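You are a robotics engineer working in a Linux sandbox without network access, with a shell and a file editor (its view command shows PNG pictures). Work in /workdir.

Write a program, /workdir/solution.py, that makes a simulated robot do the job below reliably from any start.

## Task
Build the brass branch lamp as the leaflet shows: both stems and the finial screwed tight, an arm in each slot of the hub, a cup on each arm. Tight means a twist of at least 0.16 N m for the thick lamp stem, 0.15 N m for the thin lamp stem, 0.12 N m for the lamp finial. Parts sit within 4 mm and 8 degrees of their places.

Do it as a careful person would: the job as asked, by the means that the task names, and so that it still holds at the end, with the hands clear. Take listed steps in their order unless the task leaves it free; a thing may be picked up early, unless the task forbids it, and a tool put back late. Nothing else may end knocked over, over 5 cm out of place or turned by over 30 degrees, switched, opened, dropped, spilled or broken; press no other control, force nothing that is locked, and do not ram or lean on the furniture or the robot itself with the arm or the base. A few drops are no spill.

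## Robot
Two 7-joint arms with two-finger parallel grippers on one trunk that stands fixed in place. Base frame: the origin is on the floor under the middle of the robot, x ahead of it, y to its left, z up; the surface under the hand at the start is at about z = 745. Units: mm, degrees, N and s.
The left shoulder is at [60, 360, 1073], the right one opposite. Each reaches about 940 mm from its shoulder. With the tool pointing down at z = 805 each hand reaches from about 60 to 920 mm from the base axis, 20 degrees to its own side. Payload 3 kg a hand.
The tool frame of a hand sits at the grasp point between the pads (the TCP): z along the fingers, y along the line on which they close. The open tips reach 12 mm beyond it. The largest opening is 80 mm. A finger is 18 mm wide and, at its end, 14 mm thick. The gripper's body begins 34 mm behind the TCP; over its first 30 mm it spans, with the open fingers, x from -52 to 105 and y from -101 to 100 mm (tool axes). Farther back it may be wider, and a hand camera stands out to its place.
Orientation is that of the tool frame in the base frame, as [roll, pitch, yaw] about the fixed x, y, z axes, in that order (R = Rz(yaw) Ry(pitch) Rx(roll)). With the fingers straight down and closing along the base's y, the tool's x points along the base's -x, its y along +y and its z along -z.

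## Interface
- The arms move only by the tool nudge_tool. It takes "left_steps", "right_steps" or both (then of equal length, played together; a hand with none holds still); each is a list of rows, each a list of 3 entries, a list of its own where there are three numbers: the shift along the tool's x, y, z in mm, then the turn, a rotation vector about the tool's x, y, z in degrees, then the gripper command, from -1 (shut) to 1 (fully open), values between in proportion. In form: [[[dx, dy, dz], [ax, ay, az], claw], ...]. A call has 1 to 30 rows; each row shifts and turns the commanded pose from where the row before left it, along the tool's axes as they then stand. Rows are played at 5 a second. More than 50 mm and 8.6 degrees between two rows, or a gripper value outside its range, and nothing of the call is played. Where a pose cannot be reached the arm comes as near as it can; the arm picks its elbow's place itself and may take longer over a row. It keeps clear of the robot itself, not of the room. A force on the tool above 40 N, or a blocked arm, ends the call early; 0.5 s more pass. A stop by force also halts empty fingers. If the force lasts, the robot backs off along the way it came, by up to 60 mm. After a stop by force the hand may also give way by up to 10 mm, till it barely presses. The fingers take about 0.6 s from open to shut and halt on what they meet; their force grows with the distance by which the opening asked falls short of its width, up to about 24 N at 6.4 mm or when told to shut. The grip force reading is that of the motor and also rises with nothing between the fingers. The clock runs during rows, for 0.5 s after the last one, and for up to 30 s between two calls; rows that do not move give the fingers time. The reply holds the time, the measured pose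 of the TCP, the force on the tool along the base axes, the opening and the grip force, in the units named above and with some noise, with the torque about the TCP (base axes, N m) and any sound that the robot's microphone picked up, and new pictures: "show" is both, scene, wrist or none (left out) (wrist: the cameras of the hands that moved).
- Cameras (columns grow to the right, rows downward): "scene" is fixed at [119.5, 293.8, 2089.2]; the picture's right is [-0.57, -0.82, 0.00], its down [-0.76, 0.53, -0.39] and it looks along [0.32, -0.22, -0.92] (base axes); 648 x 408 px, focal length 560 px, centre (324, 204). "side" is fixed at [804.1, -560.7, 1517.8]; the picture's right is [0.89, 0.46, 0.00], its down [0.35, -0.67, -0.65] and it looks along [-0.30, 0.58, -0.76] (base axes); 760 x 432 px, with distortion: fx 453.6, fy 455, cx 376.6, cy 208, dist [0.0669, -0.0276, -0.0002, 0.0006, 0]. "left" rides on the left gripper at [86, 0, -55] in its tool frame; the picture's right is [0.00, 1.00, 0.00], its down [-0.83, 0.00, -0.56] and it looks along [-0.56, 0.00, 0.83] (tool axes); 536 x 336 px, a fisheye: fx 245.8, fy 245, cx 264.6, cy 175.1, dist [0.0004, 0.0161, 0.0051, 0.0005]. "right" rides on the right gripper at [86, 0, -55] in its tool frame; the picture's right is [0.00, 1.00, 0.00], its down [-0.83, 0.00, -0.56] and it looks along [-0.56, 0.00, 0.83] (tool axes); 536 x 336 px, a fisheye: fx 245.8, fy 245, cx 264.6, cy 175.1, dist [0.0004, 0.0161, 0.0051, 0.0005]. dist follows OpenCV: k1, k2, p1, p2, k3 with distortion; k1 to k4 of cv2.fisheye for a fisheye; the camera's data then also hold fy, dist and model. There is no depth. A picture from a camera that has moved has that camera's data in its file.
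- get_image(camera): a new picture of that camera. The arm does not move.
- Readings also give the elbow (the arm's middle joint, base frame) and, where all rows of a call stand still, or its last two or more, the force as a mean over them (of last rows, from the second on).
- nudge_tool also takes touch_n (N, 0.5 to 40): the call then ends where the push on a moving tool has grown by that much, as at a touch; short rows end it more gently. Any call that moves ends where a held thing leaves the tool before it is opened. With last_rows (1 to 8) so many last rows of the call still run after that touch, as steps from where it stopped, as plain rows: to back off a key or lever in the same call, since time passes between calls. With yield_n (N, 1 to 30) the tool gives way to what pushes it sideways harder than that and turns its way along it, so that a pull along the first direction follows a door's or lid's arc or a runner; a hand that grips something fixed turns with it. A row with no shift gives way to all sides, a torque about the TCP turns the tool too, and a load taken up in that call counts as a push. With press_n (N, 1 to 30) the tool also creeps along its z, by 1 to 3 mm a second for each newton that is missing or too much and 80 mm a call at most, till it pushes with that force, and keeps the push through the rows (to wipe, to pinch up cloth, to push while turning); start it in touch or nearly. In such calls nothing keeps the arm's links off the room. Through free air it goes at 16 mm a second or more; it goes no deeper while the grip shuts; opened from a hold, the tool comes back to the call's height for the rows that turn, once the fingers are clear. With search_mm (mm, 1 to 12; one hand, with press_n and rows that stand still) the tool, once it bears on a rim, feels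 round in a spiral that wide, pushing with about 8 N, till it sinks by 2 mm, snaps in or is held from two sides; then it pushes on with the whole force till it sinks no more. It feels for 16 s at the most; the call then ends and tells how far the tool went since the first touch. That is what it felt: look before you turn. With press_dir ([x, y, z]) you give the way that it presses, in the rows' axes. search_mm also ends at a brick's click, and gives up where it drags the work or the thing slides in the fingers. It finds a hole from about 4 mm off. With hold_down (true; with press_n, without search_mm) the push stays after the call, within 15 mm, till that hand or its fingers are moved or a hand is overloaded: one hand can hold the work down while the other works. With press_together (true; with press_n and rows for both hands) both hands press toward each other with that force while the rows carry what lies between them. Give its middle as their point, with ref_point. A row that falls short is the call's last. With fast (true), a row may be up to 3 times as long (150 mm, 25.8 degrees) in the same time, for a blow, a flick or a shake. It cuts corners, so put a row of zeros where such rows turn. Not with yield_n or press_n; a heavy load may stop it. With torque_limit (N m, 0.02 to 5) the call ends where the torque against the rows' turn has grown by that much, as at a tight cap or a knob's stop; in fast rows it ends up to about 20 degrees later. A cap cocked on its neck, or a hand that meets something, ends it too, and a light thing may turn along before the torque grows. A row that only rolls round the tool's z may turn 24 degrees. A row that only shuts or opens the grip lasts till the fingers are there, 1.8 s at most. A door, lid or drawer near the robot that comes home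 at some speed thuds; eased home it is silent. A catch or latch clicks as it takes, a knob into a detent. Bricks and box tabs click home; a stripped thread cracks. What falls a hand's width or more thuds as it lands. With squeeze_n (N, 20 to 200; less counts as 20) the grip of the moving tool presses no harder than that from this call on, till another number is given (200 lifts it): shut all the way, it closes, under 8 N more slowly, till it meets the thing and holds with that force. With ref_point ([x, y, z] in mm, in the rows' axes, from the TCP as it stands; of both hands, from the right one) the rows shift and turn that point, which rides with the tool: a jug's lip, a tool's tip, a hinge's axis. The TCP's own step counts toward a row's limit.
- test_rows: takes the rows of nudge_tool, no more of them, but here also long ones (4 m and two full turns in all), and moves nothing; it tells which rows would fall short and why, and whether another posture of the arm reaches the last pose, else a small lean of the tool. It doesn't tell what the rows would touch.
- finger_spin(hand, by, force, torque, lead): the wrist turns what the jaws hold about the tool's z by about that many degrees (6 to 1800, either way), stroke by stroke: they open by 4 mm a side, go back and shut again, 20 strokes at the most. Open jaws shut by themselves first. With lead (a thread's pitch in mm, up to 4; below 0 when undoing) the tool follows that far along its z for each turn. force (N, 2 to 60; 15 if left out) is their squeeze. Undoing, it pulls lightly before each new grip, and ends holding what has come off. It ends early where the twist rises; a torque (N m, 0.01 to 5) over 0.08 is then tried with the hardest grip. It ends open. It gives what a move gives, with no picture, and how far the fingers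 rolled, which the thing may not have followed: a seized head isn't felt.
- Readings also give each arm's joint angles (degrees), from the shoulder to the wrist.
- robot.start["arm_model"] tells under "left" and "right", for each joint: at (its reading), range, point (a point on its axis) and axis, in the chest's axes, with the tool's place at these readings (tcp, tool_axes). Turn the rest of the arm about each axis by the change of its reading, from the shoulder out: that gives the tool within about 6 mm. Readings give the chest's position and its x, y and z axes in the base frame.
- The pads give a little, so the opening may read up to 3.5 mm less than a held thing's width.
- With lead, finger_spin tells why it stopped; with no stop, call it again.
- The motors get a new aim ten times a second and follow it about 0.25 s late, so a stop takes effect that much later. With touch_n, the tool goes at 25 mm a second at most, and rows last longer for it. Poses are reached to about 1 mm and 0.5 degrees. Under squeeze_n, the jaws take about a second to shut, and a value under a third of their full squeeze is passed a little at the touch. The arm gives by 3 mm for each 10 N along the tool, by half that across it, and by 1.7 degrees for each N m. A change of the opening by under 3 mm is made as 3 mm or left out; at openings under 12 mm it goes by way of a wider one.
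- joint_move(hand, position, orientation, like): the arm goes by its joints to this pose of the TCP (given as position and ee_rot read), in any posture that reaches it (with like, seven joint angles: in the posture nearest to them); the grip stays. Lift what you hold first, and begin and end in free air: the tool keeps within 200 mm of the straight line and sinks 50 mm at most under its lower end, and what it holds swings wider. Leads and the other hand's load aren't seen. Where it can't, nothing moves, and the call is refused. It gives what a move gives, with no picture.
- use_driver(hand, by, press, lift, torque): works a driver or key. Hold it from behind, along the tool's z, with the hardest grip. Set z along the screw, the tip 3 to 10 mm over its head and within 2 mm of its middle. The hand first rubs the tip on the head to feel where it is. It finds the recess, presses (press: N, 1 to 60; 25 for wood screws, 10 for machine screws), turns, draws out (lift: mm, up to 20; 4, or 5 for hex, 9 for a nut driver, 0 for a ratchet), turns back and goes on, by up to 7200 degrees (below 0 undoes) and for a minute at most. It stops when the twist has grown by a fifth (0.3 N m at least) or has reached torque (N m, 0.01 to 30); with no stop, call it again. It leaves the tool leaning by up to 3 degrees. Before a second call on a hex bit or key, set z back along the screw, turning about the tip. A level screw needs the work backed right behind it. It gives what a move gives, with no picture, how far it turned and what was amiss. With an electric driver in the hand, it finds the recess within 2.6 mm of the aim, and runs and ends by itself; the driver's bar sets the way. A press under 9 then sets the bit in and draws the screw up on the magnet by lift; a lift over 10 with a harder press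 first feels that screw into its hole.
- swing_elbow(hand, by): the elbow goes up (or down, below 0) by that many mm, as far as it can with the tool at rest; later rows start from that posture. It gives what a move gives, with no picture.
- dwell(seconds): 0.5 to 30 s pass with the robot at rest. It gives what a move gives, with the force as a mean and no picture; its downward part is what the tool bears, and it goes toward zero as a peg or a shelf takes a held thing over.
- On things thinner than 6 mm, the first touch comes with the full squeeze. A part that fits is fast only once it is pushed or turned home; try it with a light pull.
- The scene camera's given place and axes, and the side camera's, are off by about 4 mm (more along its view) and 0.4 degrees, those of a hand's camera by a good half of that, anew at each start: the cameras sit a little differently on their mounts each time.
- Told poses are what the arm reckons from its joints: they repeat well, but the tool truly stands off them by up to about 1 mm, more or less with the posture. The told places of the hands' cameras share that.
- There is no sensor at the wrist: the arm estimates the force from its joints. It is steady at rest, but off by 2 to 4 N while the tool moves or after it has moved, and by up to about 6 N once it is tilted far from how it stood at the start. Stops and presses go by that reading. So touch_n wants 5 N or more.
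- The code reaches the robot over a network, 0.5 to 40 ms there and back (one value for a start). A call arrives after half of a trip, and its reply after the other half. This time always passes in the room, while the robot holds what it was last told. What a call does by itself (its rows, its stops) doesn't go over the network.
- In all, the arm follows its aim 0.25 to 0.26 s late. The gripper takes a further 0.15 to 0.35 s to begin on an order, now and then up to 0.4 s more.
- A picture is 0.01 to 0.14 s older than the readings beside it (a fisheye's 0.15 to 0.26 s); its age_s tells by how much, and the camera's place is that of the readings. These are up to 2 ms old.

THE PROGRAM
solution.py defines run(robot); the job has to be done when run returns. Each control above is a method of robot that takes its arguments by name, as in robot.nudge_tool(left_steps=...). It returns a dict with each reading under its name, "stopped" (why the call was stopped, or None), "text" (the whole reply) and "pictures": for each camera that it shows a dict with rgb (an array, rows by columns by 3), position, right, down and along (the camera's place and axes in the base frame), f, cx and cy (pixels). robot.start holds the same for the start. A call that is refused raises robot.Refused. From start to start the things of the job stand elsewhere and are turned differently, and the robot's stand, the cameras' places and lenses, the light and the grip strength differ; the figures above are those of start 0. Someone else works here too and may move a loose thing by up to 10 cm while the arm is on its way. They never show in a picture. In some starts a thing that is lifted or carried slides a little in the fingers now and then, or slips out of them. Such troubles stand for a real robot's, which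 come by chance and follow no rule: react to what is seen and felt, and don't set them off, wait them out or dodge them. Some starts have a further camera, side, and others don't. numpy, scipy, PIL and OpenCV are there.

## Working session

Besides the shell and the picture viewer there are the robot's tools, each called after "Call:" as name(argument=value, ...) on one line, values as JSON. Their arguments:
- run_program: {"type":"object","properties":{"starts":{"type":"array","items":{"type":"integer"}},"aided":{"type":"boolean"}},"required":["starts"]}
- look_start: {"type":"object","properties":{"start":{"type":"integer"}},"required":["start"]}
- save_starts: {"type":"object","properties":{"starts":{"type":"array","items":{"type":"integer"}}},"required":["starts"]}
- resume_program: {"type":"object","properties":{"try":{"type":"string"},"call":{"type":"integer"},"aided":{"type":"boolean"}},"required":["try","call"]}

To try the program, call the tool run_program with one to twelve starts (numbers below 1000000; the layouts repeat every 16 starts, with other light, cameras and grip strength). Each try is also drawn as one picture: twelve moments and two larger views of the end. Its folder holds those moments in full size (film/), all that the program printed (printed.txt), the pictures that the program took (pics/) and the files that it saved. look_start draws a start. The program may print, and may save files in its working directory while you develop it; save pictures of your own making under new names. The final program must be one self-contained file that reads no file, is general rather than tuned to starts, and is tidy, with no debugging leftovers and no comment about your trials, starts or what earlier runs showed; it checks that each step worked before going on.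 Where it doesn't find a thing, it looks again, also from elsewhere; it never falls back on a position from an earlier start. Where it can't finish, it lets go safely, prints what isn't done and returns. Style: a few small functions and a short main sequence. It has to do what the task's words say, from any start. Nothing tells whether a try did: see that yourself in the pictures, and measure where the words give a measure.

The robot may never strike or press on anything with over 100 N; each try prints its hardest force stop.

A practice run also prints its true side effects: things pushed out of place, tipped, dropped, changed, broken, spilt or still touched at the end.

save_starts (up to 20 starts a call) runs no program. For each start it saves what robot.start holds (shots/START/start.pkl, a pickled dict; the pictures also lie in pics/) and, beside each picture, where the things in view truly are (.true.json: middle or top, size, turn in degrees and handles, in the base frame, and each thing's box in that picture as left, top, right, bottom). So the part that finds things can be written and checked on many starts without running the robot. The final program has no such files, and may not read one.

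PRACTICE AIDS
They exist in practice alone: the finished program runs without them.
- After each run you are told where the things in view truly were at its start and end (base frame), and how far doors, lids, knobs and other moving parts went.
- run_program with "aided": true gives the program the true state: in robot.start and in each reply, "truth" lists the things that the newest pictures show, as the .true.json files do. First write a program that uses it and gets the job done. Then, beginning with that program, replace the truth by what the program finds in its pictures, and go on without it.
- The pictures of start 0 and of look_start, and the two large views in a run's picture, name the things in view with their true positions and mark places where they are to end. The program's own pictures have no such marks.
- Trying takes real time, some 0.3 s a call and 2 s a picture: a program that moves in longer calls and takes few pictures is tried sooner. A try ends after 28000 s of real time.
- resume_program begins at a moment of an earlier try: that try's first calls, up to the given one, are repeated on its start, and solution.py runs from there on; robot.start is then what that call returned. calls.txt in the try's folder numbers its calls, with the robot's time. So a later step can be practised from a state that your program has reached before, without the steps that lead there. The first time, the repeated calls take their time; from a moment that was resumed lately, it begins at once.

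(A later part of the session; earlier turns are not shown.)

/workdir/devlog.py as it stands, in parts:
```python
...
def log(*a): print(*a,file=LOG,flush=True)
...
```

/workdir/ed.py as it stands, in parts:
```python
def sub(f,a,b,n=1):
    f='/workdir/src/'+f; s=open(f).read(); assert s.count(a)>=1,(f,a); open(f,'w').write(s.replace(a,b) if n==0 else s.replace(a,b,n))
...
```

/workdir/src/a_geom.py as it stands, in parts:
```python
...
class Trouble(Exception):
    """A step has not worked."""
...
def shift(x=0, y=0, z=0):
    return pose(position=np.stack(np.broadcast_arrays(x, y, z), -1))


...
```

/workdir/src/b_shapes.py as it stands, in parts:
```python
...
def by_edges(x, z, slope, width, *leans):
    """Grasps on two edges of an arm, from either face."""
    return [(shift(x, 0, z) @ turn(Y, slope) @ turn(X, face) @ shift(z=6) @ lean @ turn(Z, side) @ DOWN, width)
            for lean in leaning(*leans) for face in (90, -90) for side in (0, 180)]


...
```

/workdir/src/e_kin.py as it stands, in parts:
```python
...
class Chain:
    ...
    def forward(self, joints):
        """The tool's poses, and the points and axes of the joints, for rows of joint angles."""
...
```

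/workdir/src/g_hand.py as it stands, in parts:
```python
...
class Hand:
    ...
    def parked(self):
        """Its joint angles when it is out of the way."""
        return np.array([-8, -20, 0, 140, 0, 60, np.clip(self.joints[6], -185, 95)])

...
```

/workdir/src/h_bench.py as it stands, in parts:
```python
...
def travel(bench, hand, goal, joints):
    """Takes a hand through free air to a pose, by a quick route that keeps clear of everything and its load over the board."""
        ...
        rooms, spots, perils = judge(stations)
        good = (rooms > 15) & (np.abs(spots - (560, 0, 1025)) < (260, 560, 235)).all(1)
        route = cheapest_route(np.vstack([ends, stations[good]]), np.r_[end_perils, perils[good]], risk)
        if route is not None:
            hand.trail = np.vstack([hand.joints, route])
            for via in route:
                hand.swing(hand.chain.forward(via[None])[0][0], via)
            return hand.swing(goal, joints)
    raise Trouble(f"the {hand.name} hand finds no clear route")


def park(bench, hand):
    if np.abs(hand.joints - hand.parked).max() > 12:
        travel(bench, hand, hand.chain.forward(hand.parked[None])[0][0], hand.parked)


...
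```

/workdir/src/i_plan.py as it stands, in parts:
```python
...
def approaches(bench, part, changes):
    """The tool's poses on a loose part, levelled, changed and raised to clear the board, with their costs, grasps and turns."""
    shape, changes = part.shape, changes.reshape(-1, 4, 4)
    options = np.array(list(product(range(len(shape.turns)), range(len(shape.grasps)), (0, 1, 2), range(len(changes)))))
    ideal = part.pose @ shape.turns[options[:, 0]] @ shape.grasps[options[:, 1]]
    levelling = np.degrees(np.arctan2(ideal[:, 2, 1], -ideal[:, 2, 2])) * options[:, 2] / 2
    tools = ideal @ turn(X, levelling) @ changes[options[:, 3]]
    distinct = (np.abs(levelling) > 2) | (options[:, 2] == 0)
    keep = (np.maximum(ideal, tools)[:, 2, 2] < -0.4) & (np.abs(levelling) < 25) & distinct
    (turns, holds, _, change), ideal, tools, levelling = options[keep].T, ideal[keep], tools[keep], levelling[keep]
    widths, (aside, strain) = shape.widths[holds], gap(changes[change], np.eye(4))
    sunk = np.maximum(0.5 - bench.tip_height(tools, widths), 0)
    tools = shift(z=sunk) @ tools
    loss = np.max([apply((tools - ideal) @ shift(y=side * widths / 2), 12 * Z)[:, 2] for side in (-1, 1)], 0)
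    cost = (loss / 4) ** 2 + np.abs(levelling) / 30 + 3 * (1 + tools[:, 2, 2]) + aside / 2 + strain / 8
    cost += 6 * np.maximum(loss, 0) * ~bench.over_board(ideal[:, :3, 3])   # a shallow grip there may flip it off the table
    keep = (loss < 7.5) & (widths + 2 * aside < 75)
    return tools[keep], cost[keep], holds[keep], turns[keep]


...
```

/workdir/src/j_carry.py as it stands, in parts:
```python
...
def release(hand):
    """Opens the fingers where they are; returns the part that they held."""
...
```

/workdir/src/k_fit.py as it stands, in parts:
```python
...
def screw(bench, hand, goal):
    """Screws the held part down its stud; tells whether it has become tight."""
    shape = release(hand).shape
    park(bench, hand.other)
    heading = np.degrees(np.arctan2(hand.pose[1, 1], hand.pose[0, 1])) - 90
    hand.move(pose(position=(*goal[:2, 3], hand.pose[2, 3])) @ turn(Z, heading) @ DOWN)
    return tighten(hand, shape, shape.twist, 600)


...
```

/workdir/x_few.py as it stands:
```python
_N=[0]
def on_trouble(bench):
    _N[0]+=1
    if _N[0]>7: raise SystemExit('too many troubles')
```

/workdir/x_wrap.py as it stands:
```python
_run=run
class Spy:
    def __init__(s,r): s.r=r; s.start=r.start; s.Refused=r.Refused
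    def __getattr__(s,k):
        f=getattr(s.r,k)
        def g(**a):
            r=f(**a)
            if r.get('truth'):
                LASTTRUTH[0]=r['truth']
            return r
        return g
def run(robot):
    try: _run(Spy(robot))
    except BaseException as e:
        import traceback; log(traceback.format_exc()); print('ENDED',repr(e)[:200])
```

```bash
cd /workdir && cat src/g_hand.py; cat allexpo.sh; cat t31.py; cat ed.py; ls runs | tail -20
```

```text
# ---------------------------------------------------------------- parts and hands

class Part:
    """A part, at an offset from what carries it: another part, a hand or nothing."""

    def __init__(self, shape, offset, carrier=None):
        self.shape, self.offset, self.carrier = shape, offset, carrier

    @property
    def pose(self):
        return self.carrier.pose @ self.offset if self.carrier else self.offset

    def put(self, place, carrier=None):
        self.offset, self.carrier = inverse(carrier.pose) @ place if carrier else place, carrier

    @property
    def cloud(self):
        return apply(self.pose, self.shape.cloud)


class Hand:
    """One arm with its gripper and its camera."""

    def __init__(self, robot, name):
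        self.robot, self.name, self.chain = robot, name, Chain(robot.start, name)
        self.camera_error, self.opening = np.eye(4), 80
        self.part = self.hold = None   # what it holds, and by which of that shape's grasps
        self.read(robot.start)
        self.aim, self.trail = self.pose, self.joints   # the pose last asked for, and the stations of the last route

    def read(self, reply):
        position, angles, self.joints, self.width, self.force = (
            np.array(reply[f"{self.name}_{key}"]) for key in ("position", "ee_rot", "joint angles", "grip_width", "force"))
        self.torque = np.array(reply[f"{self.name}_wrist_torque"])  #DEV
        self.pose = pose(Rotation.from_euler("xyz", angles, degrees=True).as_matrix(), position)
        log_reply(self, reply)   #DEV
        return reply

    def play(self, path=(), still=0, **options):
        """Leads the tool through poses; tells whether nothing stopped it."""
        poses = np.array([self.aim, *path])
        steps = [*(inverse(poses[:-1]) @ poses[1:]), *[np.eye(4)] * still]
        rows = [[step[:3, 3].round(4).tolist(), rotation_vector(step).round(4).tolist(), float(self.opening / 40 - 1)]
                for step in steps]
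        for first in range(0, len(rows), 30):
            reply = self.robot.nudge_tool(**{self.name + "_steps": rows[first:first + 30]}, show="none", **options)
            if self.read(reply)["stopped"]:
                break
        free = not reply["stopped"] and gap(self.pose, poses[-1])[0] < 8
        self.aim = poses[-1] if free else self.pose
        return free

    def go(self, goal, step=25, **options):
        return self.play(line(self.aim, goal, step), **options)

    def mishap(self):
        """The trouble behind a move that was cut short."""
        lost = self.part and self.empty
        return Trouble(f"the {self.part.shape.name} has slipped out" if lost else f"the {self.name} arm was stopped on its way")

    def move(self, goal, step=25):
        if not self.go(goal, step):
            raise self.mishap()

    def feel(self, goal, step=5, force=6):
        """Goes straight to a pose till something is in the way; returns how far short of it the tool stays."""
        for _ in range(5):
            before = gap(self.pose, goal)[0]
            if self.go(goal, step, touch_n=force) or not 2.5 < gap(self.pose, goal)[0] < before - 1.5:
                break
        return gap(self.pose, goal)[0]

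    def swing(self, goal, joints):
        """Goes to a pose by the joints; where the tool lies flat the arm's own planner is not trusted with the way."""
        angles = np.linspace(self.joints, joints, 2 + int(np.abs(joints - self.joints).sum() / 8))
        tools = np.array([*self.chain.forward(angles[:-1])[0], goal])
        last = np.flatnonzero(tools[:, 2, 2] < -0.6).max(initial=0)
        done = last if last and self.jump(tools[last], angles[last]) else 0
        if done < len(tools) - 1:
            self.play(tools[done + 1:], fast=True)
            if gap(self.pose, goal)[0] < 8 and np.abs(joints - self.joints).max() > 12:
                self.jump(goal, joints)
        if gap(self.pose, goal)[0] > 8:
            raise self.mishap()

    def jump(self, goal, joints):
        """One move by the joints; tells whether the robot took it on."""
        angles = Rotation.from_matrix(goal[:3, :3]).as_euler("xyz", degrees=True)
        try:
            reply = self.read(self.robot.joint_move(hand=self.name, position=goal[:3, 3].tolist(),
                                                    orientation=angles.tolist(), like=joints.tolist()))
        except self.robot.Refused:
            log("REFUSED", joints)  #DEV
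            return False
        if np.abs(joints - self.joints).max() > 8: log("POSTURE", joints)  #DEV
        self.aim = self.pose
        if reply["stopped"]:
            raise self.mishap()
        return True

    def grip(self, opening):
        self.opening = min(opening, 80)
        if not self.play(still=1):
            self.play(still=1)

    def look(self):
        time.sleep(0.3)   # a picture is that old
        picture = self.robot.get_image(camera=self.name)["pictures"][self.name]
        log_picture(self, picture)   #DEV
        return View(picture, self, [(hand.pose, hand_boxes(hand.width)) for hand in (self, self.other)])

    @property
    def empty(self):
        return not self.part or self.width < 0.4 * self.part.shape.widths[self.hold]

    @property
    def grasp(self):
        """The tool's pose on the part that it holds."""
        return inverse(self.part.offset)

    def balls(self, joints=None):
        """The whole arm as an obstacle: as it stands, or at these joint angles."""
        tool = self.pose if joints is None else self.chain.forward(joints[None])[0][0]
        links = self.chain.links((self.joints if joints is None else joints)[None])[0]
        pillar = as_balls(self.chain.points[0] - np.outer((0, 90, 180, 270), Z), 105)
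        return np.vstack([hand_balls(tool, self.width)[::3], links[:-2], pillar])

    @property
    def parked(self):
        """Its joint angles when it is out of the way."""
        return np.array([-8, -20, 0, 140, 0, 60, np.clip(self.joints[6], -185, 95)])

    def effort(self, joints):
        """The cost of going to each row of joint angles, and of getting away again."""
        return np.abs(joints - self.joints).max(1) / 100 + norm((joints - self.parked)[:, :6]) / 60
export OMP_NUM_THREADS=1 OPENBLAS_NUM_THREADS=1
(MLOG=v/m1.log python3 expo.py ${1:-0 1 2 3 4 5 6 7} > v/o1.txt 2>&1 &  MLOG=v/m2.log python3 expo.py ${2:-8 9 10 11 12 13 14 15} > v/o2.txt 2>&1; wait); cat v/o1.txt v/o2.txt | grep -v "lamp is built" | sed 's/  */ /g' | cut -c1-200; grep -c "lamp is built" v/o1.txt v/o2.txt; python3 exposum.py
import mock,sys,dev,traceback
from mock import *
def stop(bench):
    tb=sys.exc_info()[2]
    while tb.tb_next: tb=tb.tb_next
    v=tb.tb_frame.f_locals; hand=v['hand']
    print('ends',v['ends'],v['end_rooms'],v['places'])
    near=dev.stations_near(hand,hand.pose,hand.joints); r,s,p=v['judge'](near)
    for q,a,b in zip(near,r,s): print(q.round(),round(a,1),b.round(),v['risk'](hand.joints,q),v['judge'](np.linspace(hand.joints,q,6))[0].round())
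    raise SystemExit
dev.on_trouble=stop
m=Mock(12); patch(m); dev.run(m)
def sub(f,a,b,n=1):
    f='/workdir/src/'+f; s=open(f).read(); assert s.count(a)>=1,(f,a); open(f,'w').write(s.replace(a,b) if n==0 else s.replace(a,b,n))
def cut(f,a,b,new):
    f='/workdir/src/'+f; s=open(f).read(); i=s.index(a); j=s.index(b,i) if b else len(s); open(f,'w').write(s[:i]+new+s[j:])
042_start168
042_start169
042_start170
042_start171
042_start172
042_start173
042_start174
042_start175
042_start176
042_start177
042_start178
042_start179
043_start177
044_start167
044_start168
044_start171
044_start172
044_start175
044_start177
044_start179
```

```bash
cd /workdir && grep -n "class Trouble" -A3 src/*.py && cat > /tmp/e1.py <<'EOF'
from ed import *
sub('h_bench.py','''    raise Trouble(f"the {hand.name} hand finds no clear route")


def park(bench, hand):
    if np.abs(hand.joints - hand.parked).max() > 12:
        travel(bench, hand, hand.chain.forward(hand.parked[None])[0][0], hand.parked)
''','''    raise NoRoute(f"the {hand.name} hand finds no clear route")


def retire(bench, hand):
    if np.abs(hand.joints - hand.parked).max() > 12:
        travel(bench, hand, hand.chain.forward(hand.parked[None])[0][0], hand.parked)


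def park(bench, hand):
    """Takes a hand out of the way; if the other arm pens it in, that one goes first."""
    try:
        retire(bench, hand)
    except NoRoute:
        log("  penned in")  #DEV
        retire(bench, hand.other)
        retire(bench, hand)
''')
sub('k_fit.py','''    shape = release(hand).shape
    park(bench, hand.other)''','''    shape = release(hand).shape
    retire(bench, hand.other)''')
EOF
PYTHONPATH=. python3 /tmp/e1.py; sed -n 1,40p src/a_geom.py; cat build.py; cat expo.py | head -60
```

```text
src/a_geom.py:24:class Trouble(Exception):
src/a_geom.py-25-    """A step has not worked."""
src/a_geom.py-26-
src/a_geom.py-27-
"""Builds the brass branch lamp in the leaflet's order.

Poses are 4 x 4 matrices in the base frame; lengths are in mm and angles in degrees.
"""
import time
import warnings
from collections import namedtuple
from contextlib import suppress
from copy import copy
from functools import cache
from itertools import product

import cv2
import numpy as np
from scipy.sparse.csgraph import dijkstra
from scipy.spatial import ConvexHull, cKDTree
from scipy.spatial.distance import cdist
from scipy.spatial.transform import Rotation

X, Y, Z = np.eye(3)
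TABLE, BOARD = 745, 753   # heights of the table and of the green board on it


class Trouble(Exception):
    """A step has not worked."""


# ---------------------------------------------------------------- poses

def pose(rotation=np.eye(3), position=(0, 0, 0)):
    rotation, position = np.asarray(rotation, float), np.asarray(position, float)
    out = np.zeros(np.broadcast_shapes(rotation.shape[:-2], position.shape[:-1]) + (4, 4))
    out[..., :3, :3], out[..., :3, 3], out[..., 3, 3] = rotation, position, 1
    return out


def shift(x=0, y=0, z=0):
    return pose(position=np.stack(np.broadcast_arrays(x, y, z), -1))


"""python3 build.py dev|final [extra.py]  -> solution.py"""
import glob,sys,re
mode=sys.argv[1]
files=sorted(glob.glob('/workdir/src/*.py'))
if mode=='final':
    text=''.join(l for f in files for l in open(f) if '#DEV' not in l)
else:
    text=open(files[0]).read()+open('/workdir/devlog.py').read()+''.join(open(f).read() for f in files[1:])
    for f in sys.argv[2:]+['/workdir/x_wrap.py']: text+='\n'+open(f).read()
compile(text,'solution.py','exec')
open('/workdir/solution.py','w').write(text); print(len(text.split('\n')),'lines')
"""where loads are while they are carried (mock)"""
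import mock,sys,dev,traceback,resource,pickle
from mock import *
def stop(bench): raise SystemExit
dev.on_trouble=lambda b:None
_setq,_reply=Mock.setq,Mock.reply
def setq(s,k,q):
    _setq(s,k,q); s.buf+=[(p.shape.name,apply(p.T,p.shape.middle)) for p in s.parts if len(p.by)==1 and not p.fixed]
def reply(s,*a,**k):
    if not s.buf: s.buf=[(p.shape.name,apply(p.T,p.shape.middle)) for p in s.parts if len(p.by)==1 and not p.fixed]
    names=[f.name for f in traceback.extract_stack()]
    who=next((n for n in names if n in('pick','hand_over','put_down','present','seat') and (n!='seat' or 'present' not in names)),'other')
    for name,x in s.buf: s.rec.append((who,name,min(s.t-s.t0,20)/len(s.buf),x[0]-s.board[0]+163,x[1]-s.board[1],x[2]-BOARD))
    s.buf=[]; s.t0=s.t
    return _reply(s,*a,**k)
Mock.setq,Mock.reply=setq,reply
for n in map(int,sys.argv[1:]):
    t=time.time(); m=Mock(n); m.buf=[]; m.rec=[]; m.t0=0; patch(m); dev.CALLS[0]=0; print('--- start',n,m.board,end=' ')
    try: dev.run(m)
    except SystemExit: pass
    pickle.dump(m.rec,open(f'v/expo{n}.pkl','wb'))
    print('  sim %.0f cpu %.0f rss %d'%(m.t,time.time()-t,resource.getrusage(0).ru_maxrss>>10),{h[:3]:h[3] for h in sorted(m.hits,key=lambda h:-np.min(h[3]))},flush=True)
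```

```bash
cd /workdir && cat > /tmp/e2.py <<'EOF'
from ed import *
sub('a_geom.py','''    """A step has not worked."""
''','''    """A step has not worked."""


class NoRoute(Trouble):
    """A hand cannot get to where it is wanted."""
''')
EOF
PYTHONPATH=. python3 /tmp/e2.py; cat dev.py | head; python3 build.py dev x_few.py; time timeout 500 bash allexpo.sh 12 15; grep -n "penned\|TROUBLE\|handover" v/m1.log | cut -c1-200
```

```text
import glob,json,pickle,sys,os
def source(last='z'):
    return ''.join(open(f).read() for f in sorted(glob.glob('/workdir/src/*.py')) if os.path.basename(f)[0]<=last)
exec(compile(source(os.environ.get('LAST','z')),'<src>','exec'))
LOGNAME=os.environ.get('LOGNAME_','/dev/stdout'); exec(open('/workdir/devlog.py').read())
from tr import truth
from mont import mont
np.set_printoptions(precision=2,suppress=True,linewidth=170)
class Cam:
    def __init__(s,e=None): s.camera_error=np.eye(4) if e is None else changed(np.array(e))
1903 lines
 sim 1270 cpu 46 rss 173 {}
 sim 1329 cpu 50 rss 167 {(436, 'r', 'other'): -2.9}
v/o1.txt:1
v/o2.txt:1
hand_over  t/run   212 edge< 0:   0.0 30:   1.2 60:   8.7 90:  13.5 120:  37.2  mean h 205  risk 28.63
pick       t/run    42 edge< 0:   0.2 30:   7.1 60:  12.2 90:  16.0 120:  22.4  mean h 26  risk 3.05
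present    t/run   143 edge< 0:   0.0 30:   0.2 60:   2.3 90:   6.0 120:  15.5  mean h 201  risk 15.82
put_down   t/run     4 edge< 0:   0.0 30:   0.0 60:   0.5 90:   0.8 120:   1.7  mean h 44  risk 0.10
seat       t/run   117 edge< 0:   0.0 30:   0.0 60:   2.6 90:   6.5 120:  17.2  mean h 162  risk 11.21
all        t/run   518 edge< 0:   0.2 30:   8.5 60:  26.3 90:  42.9 120:  94.0  mean h 179  risk 58.82
[67, 65, 60, 57, 65, 48, 56, 73, 57, 66, 43, 63, 50, 49, 60, 60]
75:handover right to hold 0 cost 12.1 [570.9  70.  890. ] yaw 90.0 tilt 0.0
197:handover left to hold 0 cost 13.7 [ 570.9 -170.   890. ] yaw -120.0 tilt 0.0
317:handover right to hold 0 cost 14.9 [570.9 -70.  970. ] yaw 120.0 tilt 0.0
451:handover left to hold 0 cost 21.5 [ 570.9 -170.   890. ] yaw 120.0 tilt 0.0
472:  penned in
529:handover left to hold 11 cost 20.8 [570.9 -70.  890. ] yaw 90.0 tilt 0.0
547:handover right to hold 2 cost 10.6 [ 570.9 -170.   890. ] yaw 90.0 tilt 0.0
621:handover right to hold 10 cost 25.0 [ 570.9  190.  1070. ] yaw -120.0 tilt 0.0
640:handover left to hold 2 cost 13.9 [ 570.9  190.  1070. ] yaw -120.0 tilt 0.0
711:handover left to hold 23 cost 29.0 [570.9 -70.  970. ] yaw 180.0 tilt 0.0
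729:handover right to hold 1 cost 18.9 [570.9 -70.  970. ] yaw 180.0 tilt 0.0
real	0m50.611s
user	1m35.830s
sys	0m0.803s
```

```bash
cd /workdir && cat src/b_shapes.py; cat holdstat.py
```

```text
# ---------------------------------------------------------------- shapes

def box(xs, ys, zs):
    return np.array([(x, y, z) for x in xs for y in ys for z in zs], float)


def lathe(profile, sides=24):
    """The convex pieces of a turned part, from its radii and heights."""
    run = np.diff(profile, axis=0)
    hollows = 1 + np.flatnonzero(run[:-1, 0] * run[1:, 1] < run[:-1, 1] * run[1:, 0])
    ends, ring = [0, *hollows, len(run)], apply(yaws(360 / sides), X)
    return [np.vstack([r * ring + z * Z for r, z in profile[a:b + 1]]) for a, b in zip(ends, ends[1:])]


def plates(*outlines):
    return [np.array([(x, y, z) for x, z in corners for y in (-2.1, 2.1)]) for corners in outlines]


def skin(pieces, step):
    """Points on the surface of convex pieces, about a step apart."""
    random, points = np.random.default_rng(0), list(pieces)
    for piece in pieces:
        faces = piece[ConvexHull(piece).simplices]
        areas = norm(np.cross(faces[:, 1] - faces[:, 0], faces[:, 2] - faces[:, 0]))
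        chosen = random.choice(len(faces), int(3 * areas.sum() / step ** 2), p=areas / areas.sum())
        points.append((random.dirichlet([0.6] * 3, len(chosen))[:, None] @ faces[chosen])[:, 0])
    points = np.vstack(points)
    return points[np.unique(np.floor(points / step), axis=0, return_index=True)[1]]


class Outline:
    """Convex pieces, as a camera sees them: brass, or dark on brass."""

    def __init__(self, pieces, dark=False):
        self.pieces, self.dark, self.corners = pieces, dark, np.vstack(pieces)
        ends = np.cumsum([len(piece) for piece in pieces])
        self.spans = list(zip([0, *ends], ends))
        self.middle = (self.corners.min(0) + self.corners.max(0)) / 2
        self.outlines = [self]


class Shape(Outline):
    """A kind of part.

    rests:   its attitudes when it lies about; core is a point well inside it
    grasps:  poses of the tool on it and the widths there; seating counts the first ones, which may seat it
    step:    the turn about its axis after which it looks the same
    seat:    how far above its carrier it sits; entry is how far its tip goes into or over the carrier
    thread:  how far it is then screwed down; twist is the torque that it needs, in N m
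    """

    def __init__(self, name, pieces, core, rests, grasps, seating=1, step=30, seat=0, entry=0, tip=(0, 0, 0),
                 thread=0, twist=0):
        super().__init__(pieces)
        self.name, self.core, self.rests, self.step = name, np.array(core, float), rests, step
        self.seat, self.entry, self.tip, self.thread, self.twist = seat, entry, np.array(tip), thread, twist
        self.cloud, self.turns = skin(pieces, 3.5), yaws(step)
        self.grasps, self.widths = (np.array(column) for column in zip(*grasps))
        self.seating = np.arange(len(grasps)) < seating


def leaning(*angles):
    return list(turn(Y, np.array(angles)))


def across(height, width, *leans):
    """Grasps across a turned part: from its top (a lean of 0), its side or its bottom."""
    return [(shift(z=height) @ lean @ DOWN, width) for lean in leaning(*leans)]


def by_faces(x, z, *leans, sides=(0, 180)):
    """Grasps on the two faces of an arm, with the camera toward its tab (side 0) or toward its pin."""
    return [(shift(x, 0, z) @ lean @ turn(Z, side) @ DOWN, 4.2) for lean in leaning(*leans) for side in sides]


def by_edges(x, z, slope, width, *leans):
    """Grasps on two edges of an arm, from either face."""
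    return [(shift(x, 0, z) @ turn(Y, slope) @ turn(X, face) @ shift(z=6) @ lean @ turn(Z, side) @ DOWN, width)
            for lean in leaning(*leans) for face in (90, -90) for side in (0, 180)]


FOOT = Shape("foot", lathe([(65.5, 0), (66.1, 5), (61, 8), (40, 14), (15, 26), (18, 28), (18, 32), (4.5, 32), (4.5, 41)], 48),
             (0, 0, 5), leaning(0), across(38, 36, 0))
THICK = Shape("thick stem", lathe([(17.9, 0), (17.9, 10.6), (9.6, 15.7), (16.1, 23), (16.1, 42.9), (9.1, 51), (16.9, 56.2),
                                   (16.9, 60.2), (3.9, 60.2), (3.9, 89.7)]),
              (0, 0, 30), leaning(0, 90), across(61, 33.8, 0) + across(31, 32.2, -90, -72, 118),
              seat=32, entry=9, thread=5, twist=0.16)
HUB = Shape("hub", lathe([(29.8, 0), (29.8, 20), (28.1, 21.7)], 40),
            (0, 0, 11), leaning(0, 180), [(turn(Z, yaw) @ shift(z=16) @ DOWN, 60) for yaw in (0, 36)] + across(6, 60, 180),
            seating=2, step=72, seat=60, entry=30)
THIN = Shape("thin stem", lathe([(11.9, 0), (11.9, 10.5), (7.2, 16.5), (12.2, 23.7), (12.2, 43.5), (6.1, 52.1), (11, 59.3),
                                 (11, 62.5), (3, 62.5), (3, 94.2)]),
             (0, 0, 33), leaning(0, 90), across(66, 22, 0) + across(33, 24.5, -90, -72, 118),
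             seat=22, entry=8, thread=6, twist=0.15)
DISH = Shape("dish", lathe([(20.6, 0), (30.7, 7.5), (37, 13.8)], 10) + lathe([(9, 0), (9, 24)]),
             (0, 0, 10), leaning(0, 180, 162), across(25, 18, 0) + across(7, 70, 180, 162),
             step=36, seat=62, entry=32)
FINIAL = Shape("finial", lathe([(8.8, 0), (8.8, 10.6), (6.2, 13.3), (12.2, 18.4), (12.2, 30), (3.9, 41.2), (1.2, 47.8)]),
               (0, 0, 24), leaning(0, 92), across(31.5, 24.5, 0) + across(3, 17.6, -90, -75, 118),
               seat=24, entry=8, thread=6, twist=0.12)
CUP = Shape("cup", lathe([(12, 0), (12, 1.6), (6.5, 4), (6.5, 8)])
            + lathe([(6.7, 8), (13.5, 12.1), (19.1, 18.9), (22, 26.6)], 10),
            (0, 0, 20), leaning(0, 180, 66), across(26, 42, 0) + across(-2, 24, 180, -66, -90, 90),
            step=36, seat=12, entry=10.5)

PIN = shift(x=32)   # where an arm carries its cup
ARM_SEATING = [grasp for x, z, lean in [(13, 1, 20), (11, 1, 24), (10, 1, 28), (8, 2, 33), (6, 3, 40)]
               for grasp in by_faces(x, z, lean, sides=[180])]
ARM = Shape("arm", plates([(-43, -3.9), (-43, -19.3), (-41.4, -22.5), (-34.4, -22.5), (-32.8, -19.3), (-32.8, -3.9)],
                          [(-43, -3.9), (-43, 10.4), (-28.2, 15.5), (-13.3, 10), (-23.9, -3.9)],
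                          [(-23.9, -3.9), (-13.3, 10), (4.8, 4.6), (5.5, -12.8), (-10.8, -9.5)],
                          [(4.8, 4.6), (17.7, 5.5), (21.8, -8.9), (5.5, -12.8)],
                          [(17.7, 5.5), (24.7, 9.5), (37.3, 9.5), (36, 2.2), (21.8, -8.9)])
            + [apply(PIN, piece) for piece in lathe([(7.7, 9.5), (7.7, 12), (3, 12), (3, 20.2), (1.5, 22.4)], 16)],
            (-3, 0, -3), leaning(2, 14) + list(turn(Y, -4) @ turn(X, np.array([90, -90]))),
            ARM_SEATING + by_faces(8, 0, 0, 12) + by_faces(-24, 9, -45, sides=[0]) + by_faces(-36, 3, -100)
            + by_faces(-28, 15, -14) + by_faces(-10, 6, -14)
            + by_edges(-37.9, -21, 90, 9.5, 0, 12, -25) + by_edges(-3, -2, 14, 17.5, 0, -20, 20) + by_edges(12, -3, -9, 16.5, 0)
            + by_edges(-24, 5, 12, 19, 0) + by_edges(32, 22, 90, 6, 0),
            seating=len(ARM_SEATING), step=360, entry=19.3, tip=(-38, 0, -22.5))

SLOTS = Outline(list(apply(yaws(72), box((15.2, 24.8), (-2.05, 2.05), [22]))), dark=True)
HUB.outlines.append(SLOTS)
IN_SLOTS = yaws(72) @ shift(58, 0, 25.2)   # the poses of the arms on the hub
FOOT_SPOT = np.array([20, 0])   # where the foot stands, from the board's middle
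RACK = shift(np.arange(-120, 101, 55), 235, 0)   # the blocks that hold arms, from the board's middle
IN_RACK = RACK @ turn(Z, -90) @ shift(38, 0, 22.7) @ turn(Y, 2)
COLUMN = [THICK, HUB, THIN, DISH, FINIAL]
KIT = {FOOT: 1, DISH: 1, HUB: 1, THICK: 1, CUP: 5, THIN: 1, ARM: 5, FINIAL: 1}
import re,sys,glob,numpy as np
def nums(s): return [float(x) for x in re.findall(r'-?\d+\.?\d*(?:e-?\d+)?',s)]
for d in sorted(sum((glob.glob('runs/%s_start*'%r) for r in sys.argv[1:]),[])):
    L=open(d+'/log.txt').read().split('\n')
    for i,l in enumerate(L):
        m=re.match(r'\s+hold (.*) support (\S+) (\S+) change \[(.*?)\] \[(.*?)\]',l)
        if not m: continue
        t=re.search(r'tilt (\S+) \| middle-truth \[(.*?)\] true yaw (\S+) tilt (\S+)',L[i+1])
        if not t: continue
        e=np.array(nums(t[2])); dt=float(t[1])-float(t[4]); ch=np.array(nums(m[5]))
        pics=''.join(x.split()[1] for x in L[max(0,i-3):i] if ' PIC ' in x)
        if np.linalg.norm(e)>2.8 or (abs(dt)>3.5 and float(t[4])<20): print(d[5:],i+1,m[1],m[2],m[3],pics,'chg',m[4],'|',m[5],'err',e,'tilt',t[1],t[4])
```

```bash
cd /workdir && cat > /tmp/e3.py <<'EOF'
from ed import *
sub('i_plan.py','''    keep = (loss < 7.5) & (widths + 2 * aside < 75)
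''','''    cost += 8 * (widths == PIN_WIDTH)   # a round pin gives a poor hold
    keep = (loss < 7.5) & (widths + 2 * aside < 75)
''')
sub('b_shapes.py','''PIN = shift(x=32)   # where an arm carries its cup''','''PIN, PIN_WIDTH = shift(x=32), 6   # where an arm carries its cup''')
sub('b_shapes.py','''by_edges(32, 22, 90, 6, 0)''','''by_edges(32, 22, 90, PIN_WIDTH, 0)''')
EOF
PYTHONPATH=. python3 /tmp/e3.py; python3 build.py dev x_few.py; time timeout 575 bash allexpo.sh; grep -c "penned" v/m1.log v/m2.log; grep "TROUBLE" v/m1.log v/m2.log | cut -c1-200; grep -h "^pick arm" v/m1.log v/m2.log | awk '{print $5}' | sort -n | uniq -c
```

```text
1904 lines
 sim 1271 cpu 44 rss 172 {}
 sim 1326 cpu 52 rss 172 {}
 sim 1305 cpu 46 rss 176 {}
 sim 1319 cpu 46 rss 179 {}
 sim 1357 cpu 56 rss 182 {}
 sim 1268 cpu 48 rss 187 {}
 sim 1254 cpu 41 rss 190 {}
 sim 1400 cpu 47 rss 194 {(457, 'l', 'arm'): -1.4}
 sim 1306 cpu 53 rss 171 {}
 sim 1315 cpu 50 rss 174 {}
 sim 1229 cpu 43 rss 177 {}
 sim 1309 cpu 46 rss 182 {}
 sim 1270 cpu 46 rss 185 {}
 sim 1276 cpu 53 rss 188 {}
 sim 1309 cpu 47 rss 191 {}
 sim 1336 cpu 50 rss 195 {(439, 'r', 'other'): -2.9}
v/o1.txt:8
v/o2.txt:8
hand_over  t/run   209 edge< 0:   0.0 30:   1.5 60:  10.7 90:  15.4 120:  39.1  mean h 208  risk 28.93
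pick       t/run    42 edge< 0:   0.2 30:   7.1 60:  12.2 90:  16.0 120:  22.4  mean h 27  risk 3.05
present    t/run   144 edge< 0:   0.0 30:   0.2 60:   2.3 90:   6.0 120:  15.5  mean h 201  risk 15.94
put_down   t/run     4 edge< 0:   0.0 30:   0.0 60:   0.5 90:   0.8 120:   1.7  mean h 44  risk 0.10
seat       t/run   117 edge< 0:   0.0 30:   0.0 60:   2.6 90:   6.5 120:  17.2  mean h 162  risk 11.21
all        t/run   515 edge< 0:   0.2 30:   8.8 60:  28.3 90:  44.7 120:  95.9  mean h 179  risk 59.23
[67, 65, 57, 57, 66, 48, 56, 74, 59, 66, 43, 63, 50, 49, 60, 67]
v/m1.log:0
v/m2.log:1
      6 0
      2 1
     15 6
      5 7
      2 9
      4 12
      1 13
      4 18
      1 19
      1 20
      1 21
      9 22
      3 23
      2 31
      1 42
     18 43
      4 50
      1 51
real	6m27.866s
user	12m39.188s
sys	0m2.921s
```

```bash
cd /workdir && python3 build.py final && python3 lint.py; cp solution.py v/final_d.py; rm -rf v/src_final_d; cp -r src v/src_final_d; grep -n "DEV\|log(\|tru(\|checkpoint\|open(" solution.py; diff v/final_c.py solution.py
```

```text
1802 lines
long fn travel 35
long fn fetch 29
0 triple blanks
27a28,31
> class NoRoute(Trouble):
>     """A hand cannot get to where it is wanted."""
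> 
> 
195c199
< PIN = shift(x=32)   # where an arm carries its cup
---
> PIN, PIN_WIDTH = shift(x=32), 6   # where an arm carries its cup
208c212
<             + by_edges(-24, 5, 12, 19, 0) + by_edges(32, 22, 90, 6, 0),
---
>             + by_edges(-24, 5, 12, 19, 0) + by_edges(32, 22, 90, PIN_WIDTH, 0),
831,832c835
<         on_board = (np.abs(points[..., :2] - self.board) < (163, 403)).all(-1)
<         return (points[..., 2] - np.where(on_board, BOARD, TABLE)).min(-1)
---
>         return (points[..., 2] - np.where(self.over_board(points), BOARD, TABLE)).min(-1)
839a843,845
>     def over_board(self, points):
>         return (np.abs(points[..., :2] - self.board) < (163, 403)).all(-1)
> 
934c940
<     raise Trouble(f"the {hand.name} hand finds no clear route")
---
>     raise NoRoute(f"the {hand.name} hand finds no clear route")
937c943
< def park(bench, hand):
---
> def retire(bench, hand):
941a948,956
> def park(bench, hand):
>     """Takes a hand out of the way; if the other arm pens it in, that one goes first."""
>     try:
>         retire(bench, hand)
>     except NoRoute:
>         retire(bench, hand.other)
>         retire(bench, hand)
> 
> 
1084a1100,1101
>     cost += 6 * np.maximum(loss, 0) * ~bench.over_board(ideal[:, :3, 3])   # a shallow grip there may flip it off the table
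>     cost += 8 * (widths == PIN_WIDTH)   # a round pin gives a poor hold
1151c1168,1170
<     grasp = part.shape.grasps[hold] @ shift(off[0, 3], 0, off[2, 3]) @ turn(Y, rotation_vector(off)[1])
---
>     roll, pitch, _ = rotation_vector(off)
>     roll *= part.shape is ARM and part.shape.widths[hold] > 5   # held by its thin edges, it stays aslant
>     grasp = part.shape.grasps[hold] @ shift(z=6) @ turn(X, roll) @ shift(off[0, 3], 0, off[2, 3] - 6) @ turn(Y, pitch)
1552c1571,1572
<         reply = hand.read(hand.robot.finger_spin(hand=hand.name, by=1440, force=15, torque=margin * twist, lead=1.25))
---
>         squeeze = 15 if turned < 2.5 * least else 30   # light while the part runs down, firm once it may be tight
>         reply = hand.read(hand.robot.finger_spin(hand=hand.name, by=1440, force=squeeze, torque=margin * twist, lead=1.25))
1567c1587
<     park(bench, hand.other)
---
>     retire(bench, hand.other)
```

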